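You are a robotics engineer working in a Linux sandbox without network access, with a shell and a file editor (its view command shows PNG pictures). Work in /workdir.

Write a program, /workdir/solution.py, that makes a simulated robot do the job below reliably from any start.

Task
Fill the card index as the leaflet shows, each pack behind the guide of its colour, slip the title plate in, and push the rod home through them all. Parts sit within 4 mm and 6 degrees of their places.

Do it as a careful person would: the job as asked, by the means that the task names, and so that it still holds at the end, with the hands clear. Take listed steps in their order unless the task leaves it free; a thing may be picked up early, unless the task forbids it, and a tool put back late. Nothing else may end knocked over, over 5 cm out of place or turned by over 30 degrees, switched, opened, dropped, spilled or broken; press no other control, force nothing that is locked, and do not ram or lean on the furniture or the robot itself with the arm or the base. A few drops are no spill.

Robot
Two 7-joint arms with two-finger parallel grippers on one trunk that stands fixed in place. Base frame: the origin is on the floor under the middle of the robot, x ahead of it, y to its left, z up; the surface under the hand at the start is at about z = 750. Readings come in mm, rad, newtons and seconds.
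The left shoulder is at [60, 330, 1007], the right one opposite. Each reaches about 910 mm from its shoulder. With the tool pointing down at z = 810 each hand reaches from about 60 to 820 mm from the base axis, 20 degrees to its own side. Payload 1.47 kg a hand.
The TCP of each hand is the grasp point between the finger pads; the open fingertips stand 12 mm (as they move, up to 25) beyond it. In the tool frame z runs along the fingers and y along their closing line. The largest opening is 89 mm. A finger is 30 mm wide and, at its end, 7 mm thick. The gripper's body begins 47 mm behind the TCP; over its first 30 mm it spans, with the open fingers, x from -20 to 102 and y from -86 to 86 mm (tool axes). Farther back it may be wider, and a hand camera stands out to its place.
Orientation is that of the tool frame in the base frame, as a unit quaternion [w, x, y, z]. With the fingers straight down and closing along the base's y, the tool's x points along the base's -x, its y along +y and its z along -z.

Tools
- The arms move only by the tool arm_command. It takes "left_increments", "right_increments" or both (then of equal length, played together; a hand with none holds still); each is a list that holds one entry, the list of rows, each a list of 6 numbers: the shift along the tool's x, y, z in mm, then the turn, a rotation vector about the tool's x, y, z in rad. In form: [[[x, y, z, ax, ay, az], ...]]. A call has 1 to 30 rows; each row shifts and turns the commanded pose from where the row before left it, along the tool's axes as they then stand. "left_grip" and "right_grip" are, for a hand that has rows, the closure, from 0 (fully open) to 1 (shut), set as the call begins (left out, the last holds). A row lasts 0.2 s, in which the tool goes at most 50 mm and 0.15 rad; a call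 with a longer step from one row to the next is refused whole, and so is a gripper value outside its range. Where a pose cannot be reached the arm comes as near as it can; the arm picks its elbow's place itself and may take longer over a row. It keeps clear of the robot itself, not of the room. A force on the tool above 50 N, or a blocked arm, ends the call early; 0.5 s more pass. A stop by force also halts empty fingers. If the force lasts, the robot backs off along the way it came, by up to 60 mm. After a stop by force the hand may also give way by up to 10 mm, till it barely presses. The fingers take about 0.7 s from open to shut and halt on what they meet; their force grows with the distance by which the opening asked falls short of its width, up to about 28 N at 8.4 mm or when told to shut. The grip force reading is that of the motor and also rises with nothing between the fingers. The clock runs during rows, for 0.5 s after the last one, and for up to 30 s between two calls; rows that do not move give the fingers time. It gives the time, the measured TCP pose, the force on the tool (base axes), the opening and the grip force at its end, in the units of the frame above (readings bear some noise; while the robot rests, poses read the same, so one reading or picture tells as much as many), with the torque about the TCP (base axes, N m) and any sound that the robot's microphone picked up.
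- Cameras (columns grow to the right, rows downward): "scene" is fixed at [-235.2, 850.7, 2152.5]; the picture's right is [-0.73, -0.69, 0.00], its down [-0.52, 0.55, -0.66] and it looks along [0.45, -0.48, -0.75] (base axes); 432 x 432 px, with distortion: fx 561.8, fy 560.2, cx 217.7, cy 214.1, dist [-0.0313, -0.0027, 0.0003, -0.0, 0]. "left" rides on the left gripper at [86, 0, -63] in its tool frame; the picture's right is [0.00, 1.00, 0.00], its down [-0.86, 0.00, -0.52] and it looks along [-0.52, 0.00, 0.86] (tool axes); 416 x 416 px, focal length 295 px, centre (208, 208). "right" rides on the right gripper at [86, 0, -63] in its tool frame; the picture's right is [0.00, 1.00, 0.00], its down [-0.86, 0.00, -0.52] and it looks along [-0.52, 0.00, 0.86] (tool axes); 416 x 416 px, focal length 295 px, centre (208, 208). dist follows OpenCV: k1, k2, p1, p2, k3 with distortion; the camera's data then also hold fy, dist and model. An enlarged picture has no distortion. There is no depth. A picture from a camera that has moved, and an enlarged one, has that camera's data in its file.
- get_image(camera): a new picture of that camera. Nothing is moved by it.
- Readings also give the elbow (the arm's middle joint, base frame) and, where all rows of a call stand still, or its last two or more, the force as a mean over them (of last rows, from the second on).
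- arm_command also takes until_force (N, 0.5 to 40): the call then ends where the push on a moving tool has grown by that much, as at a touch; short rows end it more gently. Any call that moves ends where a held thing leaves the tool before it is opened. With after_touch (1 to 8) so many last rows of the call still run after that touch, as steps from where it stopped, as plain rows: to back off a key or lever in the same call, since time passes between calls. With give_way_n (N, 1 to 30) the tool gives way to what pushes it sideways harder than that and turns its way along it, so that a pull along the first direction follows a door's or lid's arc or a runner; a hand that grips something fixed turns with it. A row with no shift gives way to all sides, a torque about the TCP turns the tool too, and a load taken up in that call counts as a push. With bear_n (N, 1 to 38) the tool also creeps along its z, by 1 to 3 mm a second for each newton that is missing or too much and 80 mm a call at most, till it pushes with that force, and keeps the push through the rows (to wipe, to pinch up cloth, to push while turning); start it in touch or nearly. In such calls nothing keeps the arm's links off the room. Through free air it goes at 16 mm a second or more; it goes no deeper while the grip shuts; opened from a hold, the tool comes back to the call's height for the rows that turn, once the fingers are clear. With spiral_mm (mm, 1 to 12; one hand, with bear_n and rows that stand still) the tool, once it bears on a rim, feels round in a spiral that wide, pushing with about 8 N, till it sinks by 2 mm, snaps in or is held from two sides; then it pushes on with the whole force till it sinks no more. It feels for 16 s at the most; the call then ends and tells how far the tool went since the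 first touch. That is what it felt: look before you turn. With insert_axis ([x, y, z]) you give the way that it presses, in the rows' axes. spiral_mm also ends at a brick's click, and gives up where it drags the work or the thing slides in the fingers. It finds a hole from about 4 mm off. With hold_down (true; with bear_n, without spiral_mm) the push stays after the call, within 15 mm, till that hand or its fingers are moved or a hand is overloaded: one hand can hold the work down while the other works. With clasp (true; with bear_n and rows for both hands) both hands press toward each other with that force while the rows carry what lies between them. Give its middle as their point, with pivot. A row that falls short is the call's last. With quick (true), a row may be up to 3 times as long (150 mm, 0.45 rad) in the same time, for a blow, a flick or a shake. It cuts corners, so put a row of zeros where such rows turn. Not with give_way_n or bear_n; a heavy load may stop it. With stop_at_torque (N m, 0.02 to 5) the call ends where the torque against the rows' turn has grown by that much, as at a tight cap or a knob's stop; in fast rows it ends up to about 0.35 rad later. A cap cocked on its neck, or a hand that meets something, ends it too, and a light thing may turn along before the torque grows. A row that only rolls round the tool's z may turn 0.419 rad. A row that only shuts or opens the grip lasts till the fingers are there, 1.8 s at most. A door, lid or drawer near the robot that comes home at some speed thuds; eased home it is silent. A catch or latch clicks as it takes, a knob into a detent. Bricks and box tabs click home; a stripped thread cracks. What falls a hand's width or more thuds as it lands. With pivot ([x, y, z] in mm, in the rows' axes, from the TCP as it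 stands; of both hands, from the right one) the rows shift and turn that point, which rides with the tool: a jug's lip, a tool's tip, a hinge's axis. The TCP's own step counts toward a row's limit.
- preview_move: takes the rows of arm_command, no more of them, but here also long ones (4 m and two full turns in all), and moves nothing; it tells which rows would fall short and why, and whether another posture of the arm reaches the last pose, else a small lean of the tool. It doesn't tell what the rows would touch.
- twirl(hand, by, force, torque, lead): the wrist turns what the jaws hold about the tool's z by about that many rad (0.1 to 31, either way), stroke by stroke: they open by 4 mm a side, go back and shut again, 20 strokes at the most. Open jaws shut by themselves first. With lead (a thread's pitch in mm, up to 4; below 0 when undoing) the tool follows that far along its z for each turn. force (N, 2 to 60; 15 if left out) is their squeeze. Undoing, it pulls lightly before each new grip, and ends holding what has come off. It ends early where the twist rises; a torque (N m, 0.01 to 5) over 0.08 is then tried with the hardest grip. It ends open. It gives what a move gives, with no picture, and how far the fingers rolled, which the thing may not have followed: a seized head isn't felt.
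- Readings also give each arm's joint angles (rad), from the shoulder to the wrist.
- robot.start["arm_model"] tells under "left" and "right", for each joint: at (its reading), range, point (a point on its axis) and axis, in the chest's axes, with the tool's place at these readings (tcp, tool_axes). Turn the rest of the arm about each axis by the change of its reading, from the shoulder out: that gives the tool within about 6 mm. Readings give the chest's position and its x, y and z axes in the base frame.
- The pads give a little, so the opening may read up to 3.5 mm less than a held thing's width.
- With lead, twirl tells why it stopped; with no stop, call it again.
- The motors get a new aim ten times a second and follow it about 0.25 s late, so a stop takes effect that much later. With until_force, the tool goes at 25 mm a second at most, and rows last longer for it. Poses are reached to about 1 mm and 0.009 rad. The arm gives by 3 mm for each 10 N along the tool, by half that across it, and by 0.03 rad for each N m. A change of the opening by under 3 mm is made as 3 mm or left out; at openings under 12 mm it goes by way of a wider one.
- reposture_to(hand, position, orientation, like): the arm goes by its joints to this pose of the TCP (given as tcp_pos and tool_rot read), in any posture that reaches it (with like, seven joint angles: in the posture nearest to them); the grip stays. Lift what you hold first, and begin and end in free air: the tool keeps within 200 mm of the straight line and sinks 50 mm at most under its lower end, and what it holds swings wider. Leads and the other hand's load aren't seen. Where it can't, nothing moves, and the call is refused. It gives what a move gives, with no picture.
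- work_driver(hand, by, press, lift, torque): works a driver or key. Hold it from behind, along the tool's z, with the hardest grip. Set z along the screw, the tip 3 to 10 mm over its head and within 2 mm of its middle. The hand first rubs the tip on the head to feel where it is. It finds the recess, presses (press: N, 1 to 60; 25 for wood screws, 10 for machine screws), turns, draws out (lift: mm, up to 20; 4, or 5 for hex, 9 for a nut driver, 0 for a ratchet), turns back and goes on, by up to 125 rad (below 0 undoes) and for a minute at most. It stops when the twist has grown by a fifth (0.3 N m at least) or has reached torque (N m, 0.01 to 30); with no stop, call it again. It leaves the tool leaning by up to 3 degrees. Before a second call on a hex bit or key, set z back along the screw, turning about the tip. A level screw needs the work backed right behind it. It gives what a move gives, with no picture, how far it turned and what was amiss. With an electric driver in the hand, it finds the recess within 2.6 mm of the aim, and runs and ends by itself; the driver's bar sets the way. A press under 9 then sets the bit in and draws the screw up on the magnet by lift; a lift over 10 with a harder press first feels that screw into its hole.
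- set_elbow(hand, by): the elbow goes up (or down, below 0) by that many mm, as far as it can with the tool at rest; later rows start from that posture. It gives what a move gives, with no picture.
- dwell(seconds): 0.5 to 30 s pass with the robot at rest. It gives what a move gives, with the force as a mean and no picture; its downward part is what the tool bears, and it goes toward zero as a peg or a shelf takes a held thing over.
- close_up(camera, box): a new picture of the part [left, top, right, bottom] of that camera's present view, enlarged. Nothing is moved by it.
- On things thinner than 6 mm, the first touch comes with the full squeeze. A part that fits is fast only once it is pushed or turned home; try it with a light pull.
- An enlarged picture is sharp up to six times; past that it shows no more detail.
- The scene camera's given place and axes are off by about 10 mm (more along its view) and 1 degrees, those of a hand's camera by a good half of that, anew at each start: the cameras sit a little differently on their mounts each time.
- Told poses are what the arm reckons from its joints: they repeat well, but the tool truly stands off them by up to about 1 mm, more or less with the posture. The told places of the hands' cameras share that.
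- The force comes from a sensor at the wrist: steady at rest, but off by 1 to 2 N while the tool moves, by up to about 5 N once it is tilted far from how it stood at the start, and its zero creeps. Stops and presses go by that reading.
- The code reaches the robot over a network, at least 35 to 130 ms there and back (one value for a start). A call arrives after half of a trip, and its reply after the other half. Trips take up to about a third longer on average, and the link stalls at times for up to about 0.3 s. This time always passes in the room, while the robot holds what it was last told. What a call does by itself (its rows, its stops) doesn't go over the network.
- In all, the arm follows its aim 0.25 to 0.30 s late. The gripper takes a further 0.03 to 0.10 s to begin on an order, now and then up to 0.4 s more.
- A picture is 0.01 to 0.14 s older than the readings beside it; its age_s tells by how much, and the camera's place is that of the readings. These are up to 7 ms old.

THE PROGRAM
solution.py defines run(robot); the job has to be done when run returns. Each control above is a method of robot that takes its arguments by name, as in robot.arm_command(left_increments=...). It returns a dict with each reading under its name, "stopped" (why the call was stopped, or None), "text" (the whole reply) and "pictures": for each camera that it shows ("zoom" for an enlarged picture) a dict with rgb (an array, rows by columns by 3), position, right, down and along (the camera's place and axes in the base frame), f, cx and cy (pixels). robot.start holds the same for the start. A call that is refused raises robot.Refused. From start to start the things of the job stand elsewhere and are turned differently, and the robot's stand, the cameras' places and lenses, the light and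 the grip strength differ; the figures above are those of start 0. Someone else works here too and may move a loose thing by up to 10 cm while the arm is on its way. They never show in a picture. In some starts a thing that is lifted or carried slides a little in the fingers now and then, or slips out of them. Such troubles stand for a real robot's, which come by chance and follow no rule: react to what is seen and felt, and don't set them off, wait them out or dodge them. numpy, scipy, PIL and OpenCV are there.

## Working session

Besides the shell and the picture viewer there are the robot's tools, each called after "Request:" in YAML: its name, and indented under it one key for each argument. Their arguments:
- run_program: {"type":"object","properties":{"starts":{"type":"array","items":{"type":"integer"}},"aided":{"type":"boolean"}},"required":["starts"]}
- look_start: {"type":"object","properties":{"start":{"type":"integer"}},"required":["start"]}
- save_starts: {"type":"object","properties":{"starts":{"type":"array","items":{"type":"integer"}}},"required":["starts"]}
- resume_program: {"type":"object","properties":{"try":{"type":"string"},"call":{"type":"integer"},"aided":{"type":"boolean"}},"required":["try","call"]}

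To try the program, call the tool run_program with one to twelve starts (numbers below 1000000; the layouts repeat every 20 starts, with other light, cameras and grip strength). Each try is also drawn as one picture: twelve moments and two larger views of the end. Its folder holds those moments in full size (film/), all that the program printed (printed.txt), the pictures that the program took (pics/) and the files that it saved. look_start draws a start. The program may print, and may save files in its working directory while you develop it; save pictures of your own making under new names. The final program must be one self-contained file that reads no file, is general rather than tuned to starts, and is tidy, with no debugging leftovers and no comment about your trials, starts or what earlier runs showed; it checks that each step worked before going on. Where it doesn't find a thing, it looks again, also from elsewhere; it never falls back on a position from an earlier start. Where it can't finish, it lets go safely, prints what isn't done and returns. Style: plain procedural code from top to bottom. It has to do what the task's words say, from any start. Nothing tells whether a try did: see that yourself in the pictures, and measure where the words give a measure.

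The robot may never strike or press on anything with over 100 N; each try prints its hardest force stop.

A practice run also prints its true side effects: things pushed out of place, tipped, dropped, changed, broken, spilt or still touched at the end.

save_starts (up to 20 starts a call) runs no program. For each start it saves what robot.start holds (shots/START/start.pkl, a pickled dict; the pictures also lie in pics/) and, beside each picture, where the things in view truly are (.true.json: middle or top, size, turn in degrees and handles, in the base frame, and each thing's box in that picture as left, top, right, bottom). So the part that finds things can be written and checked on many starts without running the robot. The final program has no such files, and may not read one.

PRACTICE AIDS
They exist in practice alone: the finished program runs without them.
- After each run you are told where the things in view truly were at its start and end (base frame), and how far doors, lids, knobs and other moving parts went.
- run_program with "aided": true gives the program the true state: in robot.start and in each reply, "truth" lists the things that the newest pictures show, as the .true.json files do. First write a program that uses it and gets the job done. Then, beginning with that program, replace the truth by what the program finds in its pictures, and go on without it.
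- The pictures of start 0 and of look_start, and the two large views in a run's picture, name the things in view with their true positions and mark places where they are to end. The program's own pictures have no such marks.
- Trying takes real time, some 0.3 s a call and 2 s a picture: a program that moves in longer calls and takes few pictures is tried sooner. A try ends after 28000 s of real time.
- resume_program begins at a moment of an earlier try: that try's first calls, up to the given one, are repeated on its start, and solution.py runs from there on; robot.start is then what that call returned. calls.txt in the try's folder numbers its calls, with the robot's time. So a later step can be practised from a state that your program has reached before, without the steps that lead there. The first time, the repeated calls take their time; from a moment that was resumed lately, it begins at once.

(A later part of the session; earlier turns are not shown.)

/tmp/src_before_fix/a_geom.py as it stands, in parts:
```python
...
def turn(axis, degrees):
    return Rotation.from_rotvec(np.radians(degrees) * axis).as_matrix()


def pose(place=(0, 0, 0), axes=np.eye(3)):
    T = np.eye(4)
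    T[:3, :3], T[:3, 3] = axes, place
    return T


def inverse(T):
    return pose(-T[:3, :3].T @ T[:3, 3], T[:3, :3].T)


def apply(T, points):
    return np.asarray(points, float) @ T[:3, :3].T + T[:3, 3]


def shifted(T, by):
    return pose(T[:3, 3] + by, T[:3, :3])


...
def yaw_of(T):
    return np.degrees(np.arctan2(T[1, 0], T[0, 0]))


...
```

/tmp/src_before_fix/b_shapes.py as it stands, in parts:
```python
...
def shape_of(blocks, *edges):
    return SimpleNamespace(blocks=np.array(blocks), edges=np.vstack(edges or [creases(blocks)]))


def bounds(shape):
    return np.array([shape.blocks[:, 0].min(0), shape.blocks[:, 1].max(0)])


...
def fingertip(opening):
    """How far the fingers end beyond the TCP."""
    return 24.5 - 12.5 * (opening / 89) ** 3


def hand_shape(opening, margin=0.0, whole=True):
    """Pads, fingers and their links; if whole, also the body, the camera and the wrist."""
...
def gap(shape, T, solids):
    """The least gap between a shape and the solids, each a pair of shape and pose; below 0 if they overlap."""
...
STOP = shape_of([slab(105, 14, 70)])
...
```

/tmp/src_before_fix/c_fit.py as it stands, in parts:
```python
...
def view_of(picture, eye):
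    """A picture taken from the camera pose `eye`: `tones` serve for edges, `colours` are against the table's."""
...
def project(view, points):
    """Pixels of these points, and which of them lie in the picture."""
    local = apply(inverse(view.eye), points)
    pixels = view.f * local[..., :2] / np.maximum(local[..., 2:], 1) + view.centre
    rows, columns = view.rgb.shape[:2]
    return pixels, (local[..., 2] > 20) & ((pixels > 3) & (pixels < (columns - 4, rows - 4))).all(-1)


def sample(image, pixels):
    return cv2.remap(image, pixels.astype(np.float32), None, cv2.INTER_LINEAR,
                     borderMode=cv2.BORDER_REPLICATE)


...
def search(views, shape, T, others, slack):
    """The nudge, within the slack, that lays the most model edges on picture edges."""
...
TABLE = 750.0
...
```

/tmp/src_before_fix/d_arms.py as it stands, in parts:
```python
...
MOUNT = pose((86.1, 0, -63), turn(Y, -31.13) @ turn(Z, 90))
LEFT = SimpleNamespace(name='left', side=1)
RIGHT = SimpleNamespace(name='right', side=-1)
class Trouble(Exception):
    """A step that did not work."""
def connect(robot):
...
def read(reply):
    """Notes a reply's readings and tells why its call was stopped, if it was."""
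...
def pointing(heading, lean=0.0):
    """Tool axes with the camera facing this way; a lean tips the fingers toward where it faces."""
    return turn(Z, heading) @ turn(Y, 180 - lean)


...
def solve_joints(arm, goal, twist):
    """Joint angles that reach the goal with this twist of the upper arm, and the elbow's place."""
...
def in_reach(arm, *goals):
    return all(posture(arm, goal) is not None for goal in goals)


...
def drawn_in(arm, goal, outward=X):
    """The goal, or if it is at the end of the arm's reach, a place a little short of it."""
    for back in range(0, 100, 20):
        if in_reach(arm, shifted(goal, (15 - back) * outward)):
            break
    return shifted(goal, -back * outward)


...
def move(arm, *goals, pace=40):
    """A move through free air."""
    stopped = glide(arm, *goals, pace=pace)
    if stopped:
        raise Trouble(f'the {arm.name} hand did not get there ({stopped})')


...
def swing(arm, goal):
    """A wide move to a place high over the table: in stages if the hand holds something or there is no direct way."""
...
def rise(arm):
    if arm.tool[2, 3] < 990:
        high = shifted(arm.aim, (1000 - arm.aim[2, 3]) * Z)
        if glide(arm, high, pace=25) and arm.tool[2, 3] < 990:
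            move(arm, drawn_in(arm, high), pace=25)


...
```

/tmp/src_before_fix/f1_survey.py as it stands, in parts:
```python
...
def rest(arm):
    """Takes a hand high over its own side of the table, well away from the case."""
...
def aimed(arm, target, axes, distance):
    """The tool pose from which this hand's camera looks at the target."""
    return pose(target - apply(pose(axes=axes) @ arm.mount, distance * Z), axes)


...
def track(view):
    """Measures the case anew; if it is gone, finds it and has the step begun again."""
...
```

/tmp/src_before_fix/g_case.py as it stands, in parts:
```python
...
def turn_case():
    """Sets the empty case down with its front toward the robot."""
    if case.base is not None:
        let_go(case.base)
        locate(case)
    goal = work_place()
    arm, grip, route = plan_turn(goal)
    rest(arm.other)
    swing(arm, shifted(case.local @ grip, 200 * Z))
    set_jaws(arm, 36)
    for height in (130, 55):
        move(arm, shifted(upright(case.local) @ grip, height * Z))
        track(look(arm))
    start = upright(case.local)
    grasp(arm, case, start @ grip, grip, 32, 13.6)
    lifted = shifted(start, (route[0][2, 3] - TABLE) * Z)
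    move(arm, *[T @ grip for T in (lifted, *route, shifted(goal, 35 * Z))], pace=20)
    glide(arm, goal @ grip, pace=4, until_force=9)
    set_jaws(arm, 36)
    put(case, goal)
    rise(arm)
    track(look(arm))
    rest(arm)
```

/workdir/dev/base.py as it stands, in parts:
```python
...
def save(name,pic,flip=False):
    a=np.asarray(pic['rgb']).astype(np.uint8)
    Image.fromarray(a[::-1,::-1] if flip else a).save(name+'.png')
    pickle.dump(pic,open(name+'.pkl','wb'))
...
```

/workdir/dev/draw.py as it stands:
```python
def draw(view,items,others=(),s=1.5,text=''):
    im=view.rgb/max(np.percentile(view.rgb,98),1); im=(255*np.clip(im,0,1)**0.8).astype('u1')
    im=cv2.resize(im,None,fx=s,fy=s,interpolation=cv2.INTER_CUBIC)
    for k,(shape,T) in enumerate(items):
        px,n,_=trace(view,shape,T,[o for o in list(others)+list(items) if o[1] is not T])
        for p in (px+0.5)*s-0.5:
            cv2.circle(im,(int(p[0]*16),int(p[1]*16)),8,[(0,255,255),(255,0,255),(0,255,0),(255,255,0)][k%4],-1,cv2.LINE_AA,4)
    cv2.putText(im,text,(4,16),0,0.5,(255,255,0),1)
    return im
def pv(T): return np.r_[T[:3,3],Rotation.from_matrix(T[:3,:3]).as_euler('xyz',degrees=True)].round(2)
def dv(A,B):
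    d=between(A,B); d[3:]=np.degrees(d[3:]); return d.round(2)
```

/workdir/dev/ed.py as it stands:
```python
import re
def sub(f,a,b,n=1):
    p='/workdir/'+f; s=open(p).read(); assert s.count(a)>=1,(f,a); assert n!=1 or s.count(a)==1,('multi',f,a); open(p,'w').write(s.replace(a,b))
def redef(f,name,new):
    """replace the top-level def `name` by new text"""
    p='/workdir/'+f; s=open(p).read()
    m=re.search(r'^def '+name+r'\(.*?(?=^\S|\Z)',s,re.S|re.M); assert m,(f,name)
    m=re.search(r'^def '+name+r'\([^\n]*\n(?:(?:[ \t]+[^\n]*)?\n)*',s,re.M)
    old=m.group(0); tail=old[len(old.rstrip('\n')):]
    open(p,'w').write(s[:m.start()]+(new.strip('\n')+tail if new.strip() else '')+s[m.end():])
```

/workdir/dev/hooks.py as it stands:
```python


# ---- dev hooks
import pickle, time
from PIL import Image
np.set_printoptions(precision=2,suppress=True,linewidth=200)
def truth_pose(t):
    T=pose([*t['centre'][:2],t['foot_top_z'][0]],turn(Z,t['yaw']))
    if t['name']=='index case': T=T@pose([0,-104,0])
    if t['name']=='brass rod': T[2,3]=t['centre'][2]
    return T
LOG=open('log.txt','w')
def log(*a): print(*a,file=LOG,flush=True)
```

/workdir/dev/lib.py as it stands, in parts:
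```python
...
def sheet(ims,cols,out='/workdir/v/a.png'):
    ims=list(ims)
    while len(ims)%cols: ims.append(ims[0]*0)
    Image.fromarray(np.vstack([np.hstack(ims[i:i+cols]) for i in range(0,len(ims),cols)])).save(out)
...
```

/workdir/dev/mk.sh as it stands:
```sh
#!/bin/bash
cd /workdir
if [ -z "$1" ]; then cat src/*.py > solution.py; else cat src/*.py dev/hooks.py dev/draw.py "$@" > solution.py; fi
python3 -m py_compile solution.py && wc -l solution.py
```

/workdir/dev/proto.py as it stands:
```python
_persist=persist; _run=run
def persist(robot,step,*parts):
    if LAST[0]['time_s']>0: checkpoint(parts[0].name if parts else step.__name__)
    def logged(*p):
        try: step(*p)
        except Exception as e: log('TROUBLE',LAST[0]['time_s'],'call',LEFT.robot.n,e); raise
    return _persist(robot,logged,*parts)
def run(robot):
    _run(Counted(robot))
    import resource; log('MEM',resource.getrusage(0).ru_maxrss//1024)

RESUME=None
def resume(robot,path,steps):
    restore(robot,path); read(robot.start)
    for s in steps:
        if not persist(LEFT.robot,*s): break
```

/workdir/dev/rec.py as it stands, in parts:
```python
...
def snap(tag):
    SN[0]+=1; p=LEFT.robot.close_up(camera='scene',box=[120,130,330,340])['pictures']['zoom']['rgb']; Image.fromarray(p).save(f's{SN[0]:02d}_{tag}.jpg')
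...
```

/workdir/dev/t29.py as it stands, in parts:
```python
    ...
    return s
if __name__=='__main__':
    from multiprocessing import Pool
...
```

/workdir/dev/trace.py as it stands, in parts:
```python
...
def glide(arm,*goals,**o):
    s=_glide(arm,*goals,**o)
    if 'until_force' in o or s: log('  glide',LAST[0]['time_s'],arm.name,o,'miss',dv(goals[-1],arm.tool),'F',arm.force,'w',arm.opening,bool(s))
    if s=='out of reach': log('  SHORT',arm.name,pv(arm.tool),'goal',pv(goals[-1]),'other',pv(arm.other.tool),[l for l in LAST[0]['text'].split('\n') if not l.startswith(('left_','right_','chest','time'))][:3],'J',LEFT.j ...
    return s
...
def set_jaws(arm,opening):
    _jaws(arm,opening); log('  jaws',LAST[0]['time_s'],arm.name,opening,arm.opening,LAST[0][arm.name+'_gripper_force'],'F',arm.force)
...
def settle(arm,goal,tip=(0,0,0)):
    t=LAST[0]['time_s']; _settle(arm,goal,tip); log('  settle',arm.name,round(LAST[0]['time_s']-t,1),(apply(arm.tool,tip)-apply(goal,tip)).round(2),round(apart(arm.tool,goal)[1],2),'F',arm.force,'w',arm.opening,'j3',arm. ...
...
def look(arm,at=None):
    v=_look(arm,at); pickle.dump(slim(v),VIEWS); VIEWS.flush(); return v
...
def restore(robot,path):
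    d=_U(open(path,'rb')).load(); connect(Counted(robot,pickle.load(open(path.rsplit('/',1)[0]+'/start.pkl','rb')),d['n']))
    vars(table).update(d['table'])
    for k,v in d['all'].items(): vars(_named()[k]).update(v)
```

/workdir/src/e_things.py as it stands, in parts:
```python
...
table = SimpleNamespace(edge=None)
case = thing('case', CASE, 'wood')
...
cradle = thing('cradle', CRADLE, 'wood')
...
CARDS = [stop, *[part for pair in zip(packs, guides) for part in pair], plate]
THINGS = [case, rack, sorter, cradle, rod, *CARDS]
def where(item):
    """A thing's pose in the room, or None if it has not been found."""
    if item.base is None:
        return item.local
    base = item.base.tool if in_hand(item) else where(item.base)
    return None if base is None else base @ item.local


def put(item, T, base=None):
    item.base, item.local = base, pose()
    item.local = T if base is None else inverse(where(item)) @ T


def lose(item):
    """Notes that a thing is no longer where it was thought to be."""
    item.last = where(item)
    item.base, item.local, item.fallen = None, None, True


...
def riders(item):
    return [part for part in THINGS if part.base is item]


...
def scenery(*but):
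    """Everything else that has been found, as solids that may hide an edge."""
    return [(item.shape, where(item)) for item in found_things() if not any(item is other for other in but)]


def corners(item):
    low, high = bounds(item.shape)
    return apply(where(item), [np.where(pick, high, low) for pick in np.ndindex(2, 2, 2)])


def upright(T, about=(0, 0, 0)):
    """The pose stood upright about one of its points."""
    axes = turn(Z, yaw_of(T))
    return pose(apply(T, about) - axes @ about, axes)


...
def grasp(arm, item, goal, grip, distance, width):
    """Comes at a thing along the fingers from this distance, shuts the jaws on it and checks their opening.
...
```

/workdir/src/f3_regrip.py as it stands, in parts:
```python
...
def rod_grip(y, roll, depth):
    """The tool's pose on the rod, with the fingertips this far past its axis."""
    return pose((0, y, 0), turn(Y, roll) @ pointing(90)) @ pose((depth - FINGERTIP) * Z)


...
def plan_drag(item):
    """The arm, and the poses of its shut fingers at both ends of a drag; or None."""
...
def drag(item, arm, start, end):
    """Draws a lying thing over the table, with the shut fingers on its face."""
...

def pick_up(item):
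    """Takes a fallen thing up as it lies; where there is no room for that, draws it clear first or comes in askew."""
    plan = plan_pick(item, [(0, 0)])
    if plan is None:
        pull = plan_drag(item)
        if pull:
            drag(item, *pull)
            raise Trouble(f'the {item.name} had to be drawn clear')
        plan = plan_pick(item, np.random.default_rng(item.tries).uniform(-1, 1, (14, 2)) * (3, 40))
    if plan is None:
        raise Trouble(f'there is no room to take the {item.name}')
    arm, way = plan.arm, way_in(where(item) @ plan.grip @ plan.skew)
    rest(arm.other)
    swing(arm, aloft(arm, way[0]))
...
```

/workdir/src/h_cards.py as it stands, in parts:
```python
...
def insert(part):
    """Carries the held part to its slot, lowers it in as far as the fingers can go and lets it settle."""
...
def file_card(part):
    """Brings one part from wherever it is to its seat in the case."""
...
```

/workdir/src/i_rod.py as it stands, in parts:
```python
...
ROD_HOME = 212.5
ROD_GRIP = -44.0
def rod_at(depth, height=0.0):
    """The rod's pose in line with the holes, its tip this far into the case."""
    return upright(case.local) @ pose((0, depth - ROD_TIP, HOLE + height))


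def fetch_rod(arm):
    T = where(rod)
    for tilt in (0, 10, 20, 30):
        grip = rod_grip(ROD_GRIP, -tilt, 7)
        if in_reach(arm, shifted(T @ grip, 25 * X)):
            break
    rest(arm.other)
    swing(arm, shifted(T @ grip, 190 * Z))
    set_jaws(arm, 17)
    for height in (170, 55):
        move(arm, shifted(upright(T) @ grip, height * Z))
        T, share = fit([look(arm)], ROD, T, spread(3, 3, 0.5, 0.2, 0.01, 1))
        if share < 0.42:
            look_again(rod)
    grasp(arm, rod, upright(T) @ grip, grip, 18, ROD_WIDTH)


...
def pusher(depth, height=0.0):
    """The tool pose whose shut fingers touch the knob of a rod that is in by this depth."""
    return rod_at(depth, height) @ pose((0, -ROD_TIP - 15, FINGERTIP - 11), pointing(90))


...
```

```bash
cd /workdir && export OMP_NUM_THREADS=1 OPENBLAS_NUM_THREADS=1; cat > dev/t30.py <<'EOF'
exec(open('/workdir/dev/lib.py').read())
connect(SimpleNamespace(start=pickle.load(open('/workdir/runs/047_start502/start.pkl','rb'))))
for dx in (-4,-2,0,2,4,6,10):
    cradle.local=pose((748.1+dx,-160.5,TABLE),turn(Z,3.26)); T=where(rod); row=[]
    for tilt in (0,10,20,30):
        grip=rod_grip(ROD_GRIP,-tilt,7)
        row.append(''.join('x.'[in_reach(RIGHT,shifted(T@grip,b))] for b in (25*X,0*X,55*Z,170*Z,190*Z)))
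    print(dx,row,(T@grip)[:3,3])
g=shifted(T@rod_grip(ROD_GRIP,0,7),190*Z)
for tw in (0,.3,.6): print(solve_joints(RIGHT,g,tw))
print(RIGHT.range.T)
EOF
python3 dev/t30.py
```

```text
-4 ['...xx', '.....', '.....', '.....'] [ 738.51 -211.9   784.72]
-2 ['...xx', '.....', '.....', '.....'] [ 740.51 -211.9   784.72]
0 ['x..xx', '.....', '.....', '.....'] [ 742.51 -211.9   784.72]
2 ['x..xx', '.....', '.....', '.....'] [ 744.51 -211.9   784.72]
4 ['x..xx', '.....', '.....', '.....'] [ 746.51 -211.9   784.72]
6 ['x..xx', '.....', '.....', '.....'] [ 748.51 -211.9   784.72]
10 ['x..xx', '.....', '.....', '.....'] [ 752.51 -211.9   784.72]
(None, None)
(None, None)
(None, None)
[[-3.05 -2.02 -3.05 -0.05 -3.05 -1.66 -3.05]
 [ 3.05  2.06  3.05  3.16  3.05  3.11  3.05]]
```

```bash
cd /workdir && cat dev/drop.py dev/drop2.py | head -50; python3 - <<'EOF'
import glob,re
for r in sorted(glob.glob('/workdir/runs/0*_*/log.txt')):
    L=open(r).read().split('\n')
    if any(l.startswith('DROP') for l in L): continue
    t0=None; sec=''
    for i,l in enumerate(L):
        if l.startswith('=='): sec=l[3:].split(' call')[0]
        m=re.match(r'\s+jaws (\S+) \w+ 0 (\S+)',l)
        if m and float(m.group(2))>1: t0=float(m.group(1))
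        m=re.match(r'\s+STOP (\S+) stopped(?: in row (\d+))?.*left the tool',l)
        if m and t0:
            s=next((x for x in L[i:i+40] if x.startswith('REC seek')),'')
            s=re.sub(r'\s+',' ',s.split('in case')[-1].split('cpu')[0]) if sec!='turn_case' else ''
            s=re.sub(r'\.\d*','',s)
            print(r.split('/')[-2][:3]+'/'+r.split('/')[-2][9:],sec,f'{float(m.group(1))-t0:.1f}s',m.group(2),s)
EOF
```

```text
# ---- injected drops
_play=play; DROPS={}
def play(arm,rows,**o):
    held=[t for t in riders(arm) if DROPS.get(t.name) is not None]
    if held and arm.opening>1 and not any(k.endswith('_grip') for k in o):
        n=DROPS[held[0].name]; moving=sum(any(r) for r in rows)
        if n<moving:
            DROPS[held[0].name]=None
            if n and _play(arm,rows[:n],**o): return 'blocked'
            log('DROP',held[0].name,'at',pv(where(held[0])),'in case',pv(inverse(case.local)@where(held[0])) if held[0] is not case else '')
            _play(arm,(rows[n:n+2]+[STILL]*2)[:2],**{arm.name+'_grip':1-(arm.opening+8)/90})
            _play(arm,[STILL],**{arm.name+'_grip':1.0})
            return 'the held thing left the tool'
        DROPS[held[0].name]-=moving
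    return _play(arm,rows,**o)
def start_seed(robot): return int(robot.start['pictures']['left']['rgb'].sum())%100000
_run2=run
def run(robot):
    rnd=np.random.default_rng(start_seed(robot))
    for k in rnd.choice(range(2,13,2),2,replace=False): DROPS[CARDS[k].name]=rnd.integers(11,19)
    DROPS[CARDS[rnd.choice(range(1,13,2))].name]=rnd.integers(9,20)
    DROPS['title plate']=rnd.integers(10,20); DROPS['rod']=rnd.choice([3,6,10,14,18,24])
    log('DROPS',DROPS); _run2(robot)
021/60 orange guide 1.5s 5 
023/60 orange guide 1.8s 5 
024/73 blue pack 1.9s 5 
024/73 yellow guide 1.7s 5 
024/79 pink guide 1.5s 5 
024/79 pink guide 1.9s 5 
024/79 title plate 6.0s 18 
027/106 turn_case 5.6s 26 
027/106 orange pack 1.4s 5 
027/92 orange pack 22.2s 6 
038/218  21.0s 6 
038/218  62.4s 2 
038/218  79.1s 1 
038/218  80.1s 3 
038/218  4.5s 7 
038/218  22.1s 9 
040/300 green pack 19.7s 5  [ 0 145 8 0 -0 -0] 
040/306 orange guide 1.4s 5  [301 8 8 -0 -0 71] 
041/300 turn_case 1.7s 5 
041/300 orange pack 5.5s 16 
043/300 grey guide 1.7s 5  [320 82 7 0 0 107] 
043/306 green pack 5.6s 18  [-127 152 5 89 0 -78] 
043/306 green pack 5.3s 4  [-119 137 6 -89 -0 101] 
043/306 pink guide 11.1s 2  [ 25 89 34 -26 -30 14] 
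043/308 turn_case 6.0s 28 
043/308 orange pack 5.7s 18  [-135 116 0 0 0 30] 
043/308 blue guide 2.9s 4  [318 -55 7 -0 0 74] 
045/314 orange guide 1.4s 5  [309 76 7 -1 -0 84] 
045/315 turn_case 4.3s 19 
045/317 grey guide 1.5s 5  [328 143 8 -1 0 91 ] 
047/502 back stop 21.8s 15  [ 0 193 8 0 0 0 ] 
047/519 orange pack 1.5s 5  [-210 54 8 -0 -0 85] 
```

```bash
cd /workdir && export OMP_NUM_THREADS=1 OPENBLAS_NUM_THREADS=1; cat > dev/t31.py <<'EOF'
exec(open('/workdir/dev/lib.py').read())
im=np.array(Image.open('/workdir/runs/046_start519/pics/014_left.png').convert('RGB'))
v=view_of(dict(rgb=im,f=294.7,cx=208,cy=208),MOUNT)
ys,zs=np.meshgrid(np.arange(20,90,.125),np.arange(20,-45,-.125))
out=[]
for x in (15,0):
    P=np.dstack([np.full_like(ys,x),ys,zs]); a=sample(im.astype('f4'),project(v,P)[0]); a=(255*(a/255)**.5).astype('u1').copy()
    for b in hand_shape(88.8).blocks:
        cv2.rectangle(a,(int((b[0,1]-20)*8),int((20-b[0,2])*8)),(int((b[1,1]-20)*8),int((20-b[1,2])*8)),(255,0,0),1)
    out.append(a)
sheet(out,2)
EOF
python3 dev/t31.py
```

```text
Traceback (most recent call last):
  File "/workdir/dev/t31.py", line 2, in <module>
    im=np.array(Image.open('/workdir/runs/046_start519/pics/014_left.png').convert('RGB'))
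                ~~~~~~~~~~^^^^^^^^^^^^^^^^^^^^^^^^^^^^^^^^^^^^^^^^^^^^^^^^
FileNotFoundError: [Errno 2] No such file or directory: '/workdir/runs/046_start519/pics/014_left.png'
```

View /workdir/v/a.png

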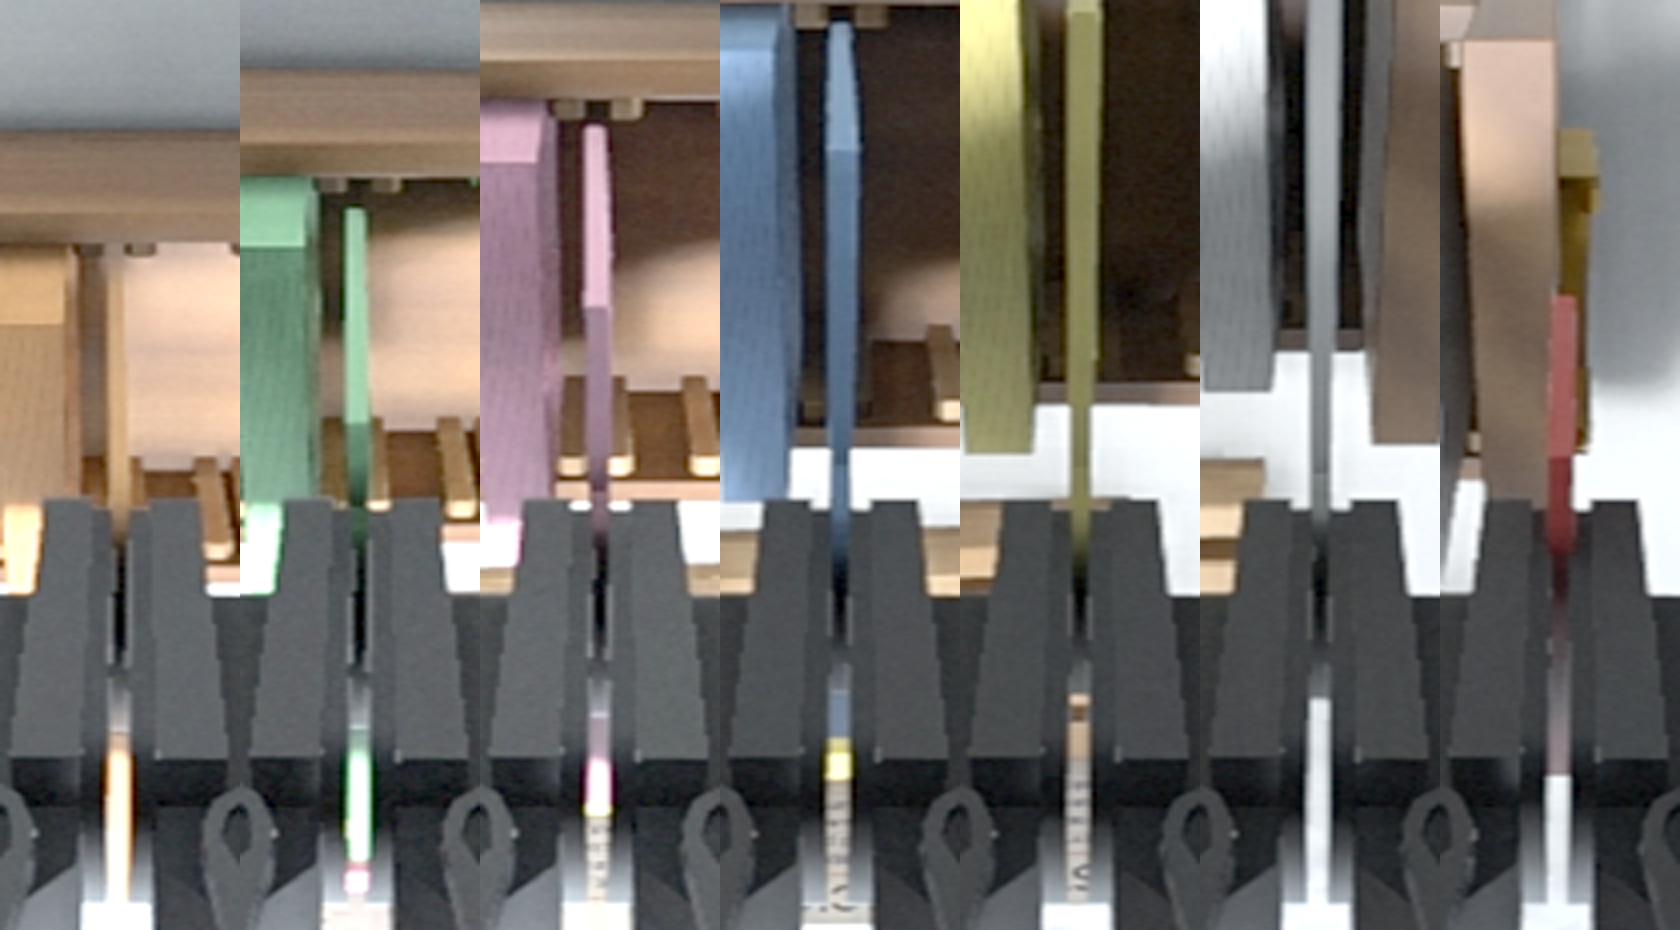

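```bash
cd /workdir && export OMP_NUM_THREADS=1 OPENBLAS_NUM_THREADS=1; f=$(ls runs/046_start519/pics/0[12]*_left.png | head -1); sed -i "s#/workdir/runs/046_start519/pics/014_left.png#/workdir/$f#; s#sheet(out,2)#sheet(out[:1],1,'/workdir/v/finger.png')#" dev/t31.py; python3 dev/t31.py
```

```text
(no output)
```

View /workdir/v/finger.png

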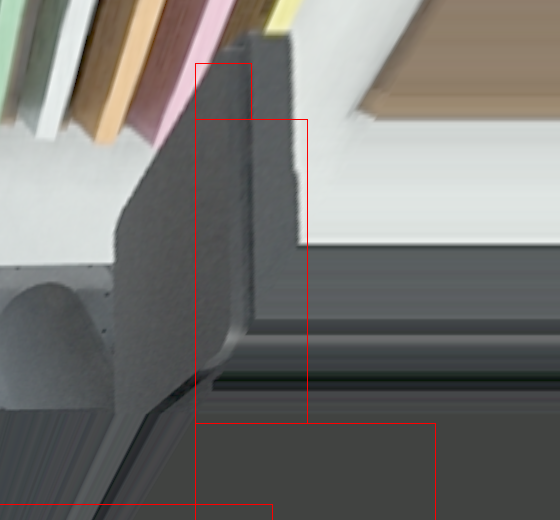

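```bash
cd /workdir && grep '^==' runs/047_start519/log.txt | head -3; cat > /tmp/x.py <<'EOF'
def run(robot):
    restore(robot,'/workdir/runs/047_start519/cp%d.pkl'%CP); read(robot.start)
    arm=LEFT
    rest(arm.other)
    at=lambda z,w: upright(case.local)@pose((0,107,z+fingertip(w)),pointing(90))
    swing(arm,at(200,80)); move(arm,at(110,80)); track(look(arm))
    for w in (82,80,78,76,73,70,66,60):
        set_jaws(arm,w); w=arm.opening
        settle(arm,at(58,w))
        s=glide(arm,at(10,w),pace=2,until_force=3)
        p=apply(inverse(case.local)@arm.tool,fingertip(w)*Z)
        print('w',w,'room a side',round(48-w/2,1),'tip',p.round(1),'depth',round(46.5-p[2],1),bool(s),arm.force)
        move(arm,at(70,w),pace=10)
    set_jaws(arm,76)
    T=pose((480,60,1000),turn(Z,0)@pointing(180)); rise(arm); move(arm,T)
    R=RIGHT
    swing(R,aimed(R,T[:3,3],pointing(90+0,45),330))
    T=pose((480,60,1000),pointing(270)); move(arm,T)
    v=look(R,apply(T,[(0,-80,20),(0,80,20),(0,-80,-60),(0,80,-60)]))
    Image.fromarray(draw(v,[(shape_of(hand_shape(arm.opening,whole=False).blocks),arm.tool)],[],s=2)).save('side.png')
    Image.fromarray(v.rgb.astype('u1')).resize((832,832)).save('side0.png')
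EOF
CP=$(grep '^== back stop' runs/047_start519/log.txt | sed 's/.*call \([0-9]*\).*/\1/'); echo "CP=$CP" | cat - /tmp/x.py > /tmp/x2.py; dev/mk.sh dev/trace.py dev/proto.py /tmp/x2.py; echo $CP
```

```text
== turn_case call 45 t 73.6
== back stop call 65 t 136.6
== orange pack call 104 t 194.2
1872 solution.py
65
```

Request:
resume_program:
  try: "047_start519"
  call: 65

```text
start 519: the program crashed; ended at 219 s after 45 calls; force stops 0; side effects: none; picture: runs/048_start519/film.png
truly, at the start (base frame, mm): index case middle [514.0, -52.0, 794.0], turned -97.0 degrees; index pack middle [476.0, 246.0, 795.0], turned -4.0 degrees; tab guide middle [536.0, -408.0, 805.0], turned 8.0 degrees; index pack middle [468.0, 139.0, 795.0], turned -4.0 degrees; tab guide middle [523.0, -313.0, 805.0], turned 8.0 degrees; index pack middle [482.0, 318.0, 795.0], turned -4.0 degrees; tab guide middle [541.0, -440.0, 805.0], turned 8.0 degrees; index pack middle [471.0, 175.0, 795.0], turned -4.0 degrees; tab guide middle [518.0, -282.0, 805.0], turned 8.0 degrees; index pack middle [479.0, 282.0, 795.0], turned -4.0 degrees; tab guide middle [532.0, -377.0, 805.0], turned 8.0 degrees; index pack middle [474.0, 210.0, 795.0], turned -4.0 degrees; tab guide middle [527.0, -345.0, 805.0], turned 8.0 degrees; back stop middle [644.0, 267.0, 785.0], turned -13.0 degrees; title plate middle [514.0, -250.0, 778.0], turned 8.0 degrees; brass rod middle [692.0, -388.0, 770.0], turned -10.0 degrees
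truly, at the end (base frame, mm): index case middle [522.0, 0.0, 794.0], turned -90.0 degrees; index pack middle [476.0, 246.0, 795.0], turned -4.0 degrees; tab guide middle [536.0, -408.0, 805.0], turned 8.0 degrees; index pack middle [468.0, 139.0, 795.0], turned -4.0 degrees; tab guide middle [523.0, -313.0, 805.0], turned 8.0 degrees; index pack middle [482.0, 318.0, 795.0], turned -4.0 degrees; tab guide middle [541.0, -440.0, 805.0], turned 8.0 degrees; index pack middle [471.0, 175.0, 795.0], turned -4.0 degrees; tab guide middle [518.0, -282.0, 805.0], turned 8.0 degrees; index pack middle [479.0, 282.0, 795.0], turned -4.0 degrees; tab guide middle [532.0, -377.0, 805.0], turned 8.0 degrees; index pack middle [474.0, 210.0, 795.0], turned -4.0 degrees; tab guide middle [527.0, -345.0, 805.0], turned 8.0 degrees; back stop middle [644.0, 267.0, 785.0], turned -13.0 degrees; title plate middle [514.0, -250.0, 778.0], turned 8.0 degrees; brass rod middle [692.0, -388.0, 770.0], turned -10.0 degrees
w 82.1 room a side 7.0 tip [  0.8 107.1  47. ] depth -0.5 True [0.  1.  1.3]
w 78.8 room a side 8.6 tip [  0.4 107.1  43.2] depth 3.3 True [0.6 0.1 0.6]
w 78.8 room a side 8.6 tip [ -0.2 107.3  43.6] depth 2.9 True [0.1 0.1 0.8]
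w 75.9 room a side 10.0 tip [  0.8 107.1  39.3] depth 7.2 True [ 0.3 -0.4  0.7]
w 72.8 room a side 11.6 tip [  0.3 107.1  39.4] depth 7.1 True [ 0.3 -0.2  0.9]
w 70.0 room a side 13.0 tip [  0.3 107.1  39.6] depth 6.9 True [ 0.  -0.2  0.8]
w 66.0 room a side 15.0 tip [ -0.2 107.5   9.8] depth 36.7 False [0.4 0.  0.1]
w 60.1 room a side 17.9 tip [  0.5 106.8  10.1] depth 36.4 False [0.2 0.1 0.2]
Traceback (most recent call last):
  File "solution.py", line 1866, in run
    T=pose((480,60,1000),turn(Z,0)@pointing(180)); rise(arm); move(arm,T)
                                                              ~~~~^^^^^^^
  File "solution.py", line 556, in move
    raise Trouble(f'the {arm.name} hand did not get there ({stopped})')
<run_path>.Trouble: the left hand did not get there (out of reach)
```

```bash
cd /workdir && cat > /tmp/x.py <<'EOF'
def run(robot):
    restore(robot,'/workdir/runs/047_start519/cp65.pkl'); read(robot.start)
    arm=LEFT
    rest(arm.other)
    at=lambda z,w,y=117.8: upright(case.local)@pose((0,y,z+fingertip(w)),pointing(90))
    swing(arm,at(200,80)); move(arm,at(110,80)); track(look(arm))
    for w,y in ((73,117.8),(70,117.8),(73,183)):
        set_jaws(arm,w); w=arm.opening
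        settle(arm,at(58,w,y))
        s=glide(arm,at(10,w,y),pace=2,until_force=3)
        p=apply(inverse(case.local)@arm.tool,fingertip(w)*Z)
        print('w',w,'room a side',round(48-w/2,1),'tip',p.round(1),'depth',round(46.5-p[2],1),bool(s),arm.force)
        move(arm,at(70,w,y),pace=10)
    rise(arm); set_jaws(arm,36)
    grip=pose((54.5,103.6,54),pointing(90))
    f0=arm.force.copy(); move(arm,shifted(case.local@grip,60*Z)); grasp(arm,case,upright(case.local)@grip,grip,32,13.6)
    move(arm,shifted(arm.aim,30*Z),pace=8); read(robot.dwell(seconds=2)); print('case weight',arm.force-f0)
EOF
dev/mk.sh dev/trace.py dev/proto.py /tmp/x.py; grep -A22 '^== back stop' runs/047_start519/log.txt | grep -E "jaws|settle|glide" | sed 's/  */ /g' | cut -c1-140
```

```text
1867 solution.py
 jaws 143.2 right 89 88.9 0.1 F [0.6 0.3 0.3]
 jaws 144.9 left 28.0 28.8 0.0 F [ 0.3 -0.1 -0.1]
 settle left 4.7 [ 0.41 -0.17 -0.47] 0.13 F [ 0.4 -0.1 0.3] w 28.8 j3 -0.017
 glide 156.3 left {'pace': 3, 'until_force': 4} miss [ 0.17 0.52 0.64 0.1 -0.05 -0.07] F [0.3 0. 0.1] w 28.8 False
 jaws 157.8 left 0 14.1 20.2 F [-0.1 -0.4 0.2]
 glide 171.5 left {'pace': 5, 'until_force': 5} miss [-0.21 0.25 -0.16 -0. 0.17 0.05] F [ 0.2 0.3 -0.7] w 14.1 False
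 settle left 3.0 [-0.15 0.48 -0.48] 0.2 F [ 0.2 0. -0.7] w 14.1 j3 0.279
 glide 181.3 left {'pace': 2, 'until_force': 5} miss [ 0.35 0.24 -0.4 -0.09 -0.04 0.16] F [ 0.5 0.2 -0.8] w 14.1 False
 glide 183.8 left {'pace': 4, 'until_force': 7} miss [ 0.42 0.13 0.36 -0.09 -0.04 0.16] F [ 0.5 0.1 -0.8] w 14.1 False
 jaws 185.0 left 23.0 23.5 0.1 F [ 0.2 0. -0.1]
```

Request:
resume_program:
  try: "047_start519"
  call: 65

```text
start 519: the program ran to its end; ended at 187 s after 28 calls; force stops 0; side effects: index drawer is still touched; picture: runs/049_start519/film.png
truly, at the start (base frame, mm): index case middle [514.0, -52.0, 794.0], turned -97.0 degrees; index pack middle [476.0, 246.0, 795.0], turned -4.0 degrees; tab guide middle [536.0, -408.0, 805.0], turned 8.0 degrees; index pack middle [468.0, 139.0, 795.0], turned -4.0 degrees; tab guide middle [523.0, -313.0, 805.0], turned 8.0 degrees; index pack middle [482.0, 318.0, 795.0], turned -4.0 degrees; tab guide middle [541.0, -440.0, 805.0], turned 8.0 degrees; index pack middle [471.0, 175.0, 795.0], turned -4.0 degrees; tab guide middle [518.0, -282.0, 805.0], turned 8.0 degrees; index pack middle [479.0, 282.0, 795.0], turned -4.0 degrees; tab guide middle [532.0, -377.0, 805.0], turned 8.0 degrees; index pack middle [474.0, 210.0, 795.0], turned -4.0 degrees; tab guide middle [527.0, -345.0, 805.0], turned 8.0 degrees; back stop middle [644.0, 267.0, 785.0], turned -13.0 degrees; title plate middle [514.0, -250.0, 778.0], turned 8.0 degrees; brass rod middle [692.0, -388.0, 770.0], turned -10.0 degrees
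truly, at the end (base frame, mm): index case middle [522.0, 1.0, 823.0], turned -90.0 degrees; index pack middle [476.0, 246.0, 795.0], turned -4.0 degrees; tab guide middle [536.0, -408.0, 805.0], turned 8.0 degrees; index pack middle [468.0, 139.0, 795.0], turned -4.0 degrees; tab guide middle [523.0, -313.0, 805.0], turned 8.0 degrees; index pack middle [482.0, 318.0, 795.0], turned -4.0 degrees; tab guide middle [541.0, -440.0, 805.0], turned 8.0 degrees; index pack middle [471.0, 175.0, 795.0], turned -4.0 degrees; tab guide middle [518.0, -282.0, 805.0], turned 8.0 degrees; index pack middle [479.0, 282.0, 795.0], turned -4.0 degrees; tab guide middle [532.0, -377.0, 805.0], turned 8.0 degrees; tab guide middle [527.0, -345.0, 805.0], turned 8.0 degrees; back stop middle [644.0, 267.0, 785.0], turned -13.0 degrees; title plate middle [514.0, -250.0, 778.0], turned 8.0 degrees; brass rod middle [692.0, -388.0, 770.0], turned -10.0 degrees; pack sorter middle [475.0, 228.0, 763.0], turned -4.0 degrees
w 72.8 room a side 11.6 tip [  0.6 118.6  35.7] depth 10.8 True [0.7 0.  0.8]
w 70.0 room a side 13.0 tip [ -0.6 118.6  35.8] depth 10.7 True [ 0.4 -0.4  0.8]
w 72.8 room a side 11.6 tip [  0.7 183.   39.4] depth 7.1 True [ 0.  -0.2  0.5]
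case weight [ 0.2  0.  -4. ]
```

```bash
cd /workdir && export OMP_NUM_THREADS=1 OPENBLAS_NUM_THREADS=1; for r in runs/02[1-9]*_* runs/03[0-3]*_* runs/04[0-7]*_*; do [ -f $r/log.txt ] && ! grep -q '^DROP' $r/log.txt && awk -v r=$(basename $r) '/^==/{s=$2" "$3} /^TROUBLE/ && !/left the tool|injected/ {sub(/^TROUBLE [0-9.]* (call [0-9]* )?/,""); print s": "$0}' $r/log.txt | sort -u; done | sed 's/ call:/:/' | sort | uniq -c | sort -rn | cut -c1-130 | head -30; cat dev/plan.py | head -30; ls shots | wc -l; ls shots/3 shots/3/pics; python3 -c "
import json;d=json.load(open('/workdir/shots/3/pics/000_scene.true.json'));print(type(d)); t=d if isinstance(d,list) else d.get('things',d); print([x['name'] for x in t]); print(t[0])" | cut -c1-900
```

```text
      5 pink pack: the pink pack does not sink to its seat
      2 turn_case: the case was not where it had stood
      2 title plate: the left hand did not get there (out of reach)
      2 thread_rod: the right hand did not get there (out of reach)
      2 pink guide: the pink guide does not go into its slot
      2 green pack: the green pack does not sink to its seat
      2 clear_away: the right hand did not get there (out of reach)
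      1 yellow guide: the yellow guide was not where it had stood
      1 turn_case: the right hand did not get there (stopped in row 19 (right hand): the force on the tool passed its limit at 50 
      1 title plate: the fingers missed the title plate
      1 thread_rod: the left hand did not get there (out of reach)
      1 orange pack: the orange pack was not where it had stood
      1 orange pack: the orange pack slipped from the fingers
      1 orange guide: the right hand did not get there (out of reach)
      1 orange guide: the orange guide slipped from the fingers
      1 orange guide: the orange guide is not seen in its slot
      1 orange guide: the orange guide does not go into its slot
      1 grey guide: the right hand did not get there (out of reach)
      1 grey guide: the left hand did not get there (out of reach)
      1 grey guide: the grey guide is not seen in its slot
      1 grey guide: the fingers missed the grey guide
      1 green pack: the green pack is not seen in the fingers
      1 green guide: the green guide does not go into its slot
      1 back stop: the back stop slipped from the fingers
      1 back stop: out of the left arm's reach
      1 : the right camera could not be checked against the case
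import sys; sys.path.insert(0,'/workdir/src')
from a_geom import *
import pickle, json
from PIL import Image
tiles=[]
for s in range(20):
    st=pickle.load(open(f'shots/{s}/start.pkl','rb')); p=st['pictures']['scene']
    xs=np.arange(1100,100,-2.6); ys=np.arange(700,-700,-2.6)
    P=np.stack(np.broadcast_arrays(xs[:,None],ys[None,:],750.),-1)
    R=np.column_stack([p['right'],p['down'],p['along']]); Q=(P-p['position'])@R
    u=Q[...,:2]/Q[...,2:]; r2=(u**2).sum(-1,keepdims=True); d=p.get('dist',[0]*5)
    u=u*(1+d[0]*r2+d[1]*r2**2)*p['f']+[p['cx'],p['cy']]
    im=cv2.remap(np.asarray(p['rgb']),u[...,0].astype('f4'),u[...,1].astype('f4'),cv2.INTER_LINEAR)
    im=np.clip(im*(170/np.percentile(im,90)),0,255).astype('u1')
    def px(q): return np.stack([(700-q[...,1])/2.6,(1100-q[...,0])/2.6],-1)
    for t in json.load(open(f'shots/{s}/pics/000_scene.true.json'))['things']:
        T=pose(t['centre'],turn(Z,t['yaw'])); a,b=t['size'][0]/2,t['size'][1]/2
        q=px(apply(T,[[-a,-b,0],[a,-b,0],[a,b,0],[-a,b,0]]))
        cv2.polylines(im,[q.round().astype('i4')],True,(255,0,255),1)
        if t['name']=='index case': cv2.line(im,tuple(q[0].astype(int)),tuple(q[1].astype(int)),(255,255,0),2)
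    for x in (300,500,700): cv2.drawMarker(im,tuple(px(np.array([x,0.])).astype(int)),(0,255,0),0,8)
    cv2.putText(im,str(s),(5,20),0,0.7,(255,255,0),2)
    tiles.append(im[:,40:-40])
Image.fromarray(np.vstack([np.hstack(tiles[i*4:i*4+4]) for i in range(5)])).save('v/a.png')
60
shots/3:
pics
start.pkl

shots/3/pics:
000_left.json
000_left.png
000_left.true.json
000_right.json
000_right.png
000_right.true.json
000_scene.json
000_scene.png
000_scene.true.json
<class 'dict'>
['index case', 'index pack', 'tab guide', 'index pack', 'tab guide', 'index pack', 'tab guide', 'index pack', 'tab guide', 'index pack', 'tab guide', 'index pack', 'tab guide', 'back stop', 'title plate', 'brass rod']
{'name': 'index case', 'centre': [472.0, -3.0, 794.0], 'size': [123.0, 220.0, 88.0], 'yaw': 77.0, 'tilt': 0, 'foot_top_z': [750.0, 838.0], 'box': [139, 151, 275, 273]}
```

```bash
cd /workdir && export OMP_NUM_THREADS=1 OPENBLAS_NUM_THREADS=1; nproc; cat > /tmp/e.py <<'EOF'
import sys; sys.path.insert(0,'/workdir/dev')
from ed import *
sub('src/i_rod.py',"        if in_reach(arm, shifted(T @ grip, 25 * X)):","        if in_reach(arm, shifted(T @ grip, 25 * X), shifted(T @ grip, (10, 0, 190))):")
EOF
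python3 /tmp/e.py; cat > dev/audit.py <<'EOF'
# reach audit with a mock robot: audit.py N SHIFT [who]
exec(open('/workdir/dev/lib.py').read())
import re, traceback
exec(open('/workdir/dev/proto.py').read()) if False else None
def _named(): return {t.name:t for t in THINGS+[LEFT,RIGHT]}
class _U(pickle.Unpickler):
    def persistent_load(s,k): return MOUNT if k=='MOUNT' else _named()[k]
CPS={}
for r in sorted(glob.glob('/workdir/runs/0[34]*_start*')):
    try: n=re.search(r'== turn_case call (\d+)',open(r+'/log.txt').read()).group(1)
    except Exception: continue
    if glob.glob(r+'/start.pkl') and glob.glob(f'{r}/cp{n}.pkl'): CPS[int(r.split('start')[-1])%20]=(r,n)
def truly(arm,goal): return any(solve_joints(arm,goal,t)[0] is not None for t in (0,.6,-.4,1.1))
def glide(arm,*goals,**o):
    if not truly(arm,goals[-1]): return 'out of reach'
    arm.aim=arm.tool=goals[-1]
def play(arm,rows,**o): return None
def reposture(arm,goal,joints): arm.aim=arm.tool=goal; arm.joints=joints; return True
def set_jaws(arm,opening): arm.opening=opening or 5
def holds(arm,width): return True
def look(arm,at=None): return None
def look_on(arm,p): return None
def track(v): pass
def fit(views,shape,guess,slack,others=()): return guess,.8
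def painted(*a): return .8
_push=push_rod
def push_rod(arm):
    move(arm,pusher(116,40)); move(arm,pusher(116)); move(arm,pusher(ROD_HOME)); put(rod,rod_at(ROD_HOME),case)
def one(job):
    k,seed,size,who=job; r,n=CPS[k]
    connect(SimpleNamespace(start=pickle.load(open(r+'/start.pkl','rb'))))
    d=_U(open(f'{r}/cp{n}.pkl','rb')).load(); vars(table).update(d['table'])
    for name,v in d['all'].items(): vars(_named()[name]).update({a:b for a,b in v.items() if a!='bias'})
    rnd=np.random.default_rng(1000*k+seed); note=''
    for t in (case,rack,sorter,cradle,stop):
        big=t.name.endswith(who)
        for _ in range(50):
            a=rnd.uniform(0,7); by=(size if big else 8)*np.sqrt(rnd.random())*np.array([np.cos(a),np.sin(a),0])
            T=pose(t.local[:3,3]+by,t.local[:3,:3]@turn(Z,rnd.uniform(-1,1)*(10 if big else 2)))
            if gap(t.shape,T,scenery(t,*riders(t)))>5 and apply(T,bounds(t.shape).mean(0))[0]>table.edge+50: t.local=T; break
        if big: note=f'{t.name} {t.local[:2,3].round()} {yaw_of(t.local):.0f}'
    for step in [(turn_case,),*[(file_card,p) for p in CARDS],(thread_rod,rod),(clear_away,)]:
        try: step[0](*step[1:])
        except Trouble as e:
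            tb=[f'{f.name}' for f in traceback.extract_tb(e.__traceback__)[1:]]
            return f'{k:2d}/{seed} {step[-1].name if step[1:] else ""}: {e} {">".join(tb)} {note}'
if __name__=='__main__':
    from multiprocessing import Pool
    N,size=int(sys.argv[1]),float(sys.argv[2]); who=sys.argv[3] if sys.argv[3:] else '-'
    jobs=[(k,s,size,who) for k in sorted(CPS) for s in range(N)]
    bad=[s for s in Pool(2).imap(one,jobs) if s]
    print(len(CPS),'layouts',len(jobs),'jobs',len(bad),'bad'); print('\n'.join(bad[:25]))
EOF
time python3 dev/audit.py 6 0
```

```text
1
20 layouts 120 jobs 0 bad

real	1m7.845s
user	2m7.491s
sys	0m3.682s
```

```bash
cd /workdir && export OMP_NUM_THREADS=1 OPENBLAS_NUM_THREADS=1; for w in stop cradle case rack sorter; do echo "== $w"; python3 dev/audit.py 6 100 $w | cut -c1-150 | head -14; done
```

```text
== stop
20 layouts 120 jobs 0 bad

== cradle
20 layouts 120 jobs 1 bad
13/4 rod: out of the right arm's reach thread_rod>fetch_rod>swing cradle [ 852. -218.] 33
== case
20 layouts 120 jobs 10 bad
 1/5 : out of the left arm's reach turn_case>swing case [703. 117.] -172
11/1 : out of the left arm's reach turn_case>swing case [ 681. -101.] -28
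11/5 : out of the right arm's reach turn_case>swing case [ 649. -131.] -38
12/2 : out of the left arm's reach turn_case>swing case [593.  -1.] -86
13/1 : out of the left arm's reach turn_case>swing case [688.  74.] -55
13/3 : out of the left arm's reach turn_case>swing case [660. -82.] -54
13/4 : out of the left arm's reach turn_case>swing case [691.  10.] -48
17/2 : out of the left arm's reach turn_case>swing case [842.  82.] 86
17/4 : out of the left arm's reach turn_case>swing case [821.  77.] 94
17/5 : out of the left arm's reach turn_case>swing case [863. 146.] 93
== rack
20 layouts 120 jobs 3 bad
 7/0 blue pack: the blue pack is out of reach file_card>fetch rack [518. 541.] 5
 7/3 blue pack: the blue pack is out of reach file_card>fetch rack [633. 474.] 4
 7/4 blue pack: the blue pack is out of reach file_card>fetch rack [544. 531.] 10
== sorter
20 layouts 120 jobs 0 bad
```

```bash
cd /workdir && export OMP_NUM_THREADS=1 OPENBLAS_NUM_THREADS=1; cat > /tmp/e.py <<'EOF'
import sys; sys.path.insert(0,'/workdir/dev')
from ed import *
sub('src/g_case.py',"swing(arm, shifted(case.local @ grip, 200 * Z))","swing(arm, drawn_in(arm, shifted(case.local @ grip, 200 * Z)))")
sub('src/g_case.py',"move(arm, shifted(upright(case.local) @ grip, height * Z))","move(arm, drawn_in(arm, shifted(upright(case.local) @ grip, height * Z)))")
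sub('src/i_rod.py',"swing(arm, shifted(T @ grip, 190 * Z))","swing(arm, drawn_in(arm, shifted(T @ grip, 190 * Z)))")
sub('src/i_rod.py',"move(arm, shifted(upright(T) @ grip, height * Z))","move(arm, drawn_in(arm, shifted(upright(T) @ grip, height * Z)))")
sub('src/f3_regrip.py','''def pick_up(item):''','''def on_case_floor(item):
    x, y, z = apply(inverse(case.local), corners(item)).T
    return item is not rod and abs(x).max() < 58 and y.min() > 6 and y.max() < 207 and z.max() < 30


def stand_up(part):
    """Draws a part that lies in the case to the front wall, and tips it up there with shut fingers on its rear end.

    The arc closes in on the wall, so that the fingers keep pushing; the case gives way."""
    arm, points = LEFT, apply(inverse(case.local), corners(part))
    (x, y, _), (_, length, _) = points.mean(0), np.ptp(points, axis=0)

    def fingers(y, z):
        return upright(case.local) @ pose((x, y, z + fingertip(0)), pointing(270))

    drag(part, arm, fingers(y, 8 + part.thickness), fingers(12 + length / 2, 8 + part.thickness))
    move(arm, fingers(length + 30, 110))
    if not glide(arm, fingers(length + 30, 12), pace=4, until_force=3):
        angles = np.radians(np.arange(0, 86, 5))
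        arc = [fingers(23 + 105 * np.cos(angle) - 10 * angle, 12 + 105 * np.sin(angle)) for angle in angles]
        glide(arm, *arc, pace=5, until_force=12)
    rise(arm)


def pick_up(item):''')
sub('src/f3_regrip.py','''    if plan is None:
        pull = plan_drag(item)
''','''    if plan is None and on_case_floor(item):
        stand_up(item)
        raise Trouble(f'the {item.name} had to be stood up')
    if plan is None:
        pull = plan_drag(item)
''')
EOF
python3 /tmp/e.py; for w in cradle case; do python3 dev/audit.py 6 100 $w | cut -c1-150 | head -8; done
cat > /tmp/x.py <<'EOF'
_su=stand_up
def stand_up(part):
    _su(part); snap('stood'); print('after stand_up F',LEFT.force)
def run(robot):
    restore(robot,'/workdir/runs/047_start519/cp65.pkl'); read(robot.start)
    for k,b in ((stop,-.4),(plate,.4),*[(g,-1.2) for g in guides]): k.bias=b
    LEFT.aim,RIGHT.aim=LEFT.tool,RIGHT.tool
    put(stop,case.local@pose((0,150,100))); lose(stop)
    global persist
    n=[0]
    def step(p):
        n[0]+=1
        if n[0]<5: file_card(p)
    persist(LEFT.robot,step,stop)
EOF
dev/mk.sh dev/trace.py dev/proto.py dev/rec.py /tmp/x.py
```

```text
20 layouts 120 jobs 0 bad

20 layouts 120 jobs 0 bad

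1916 solution.py
```

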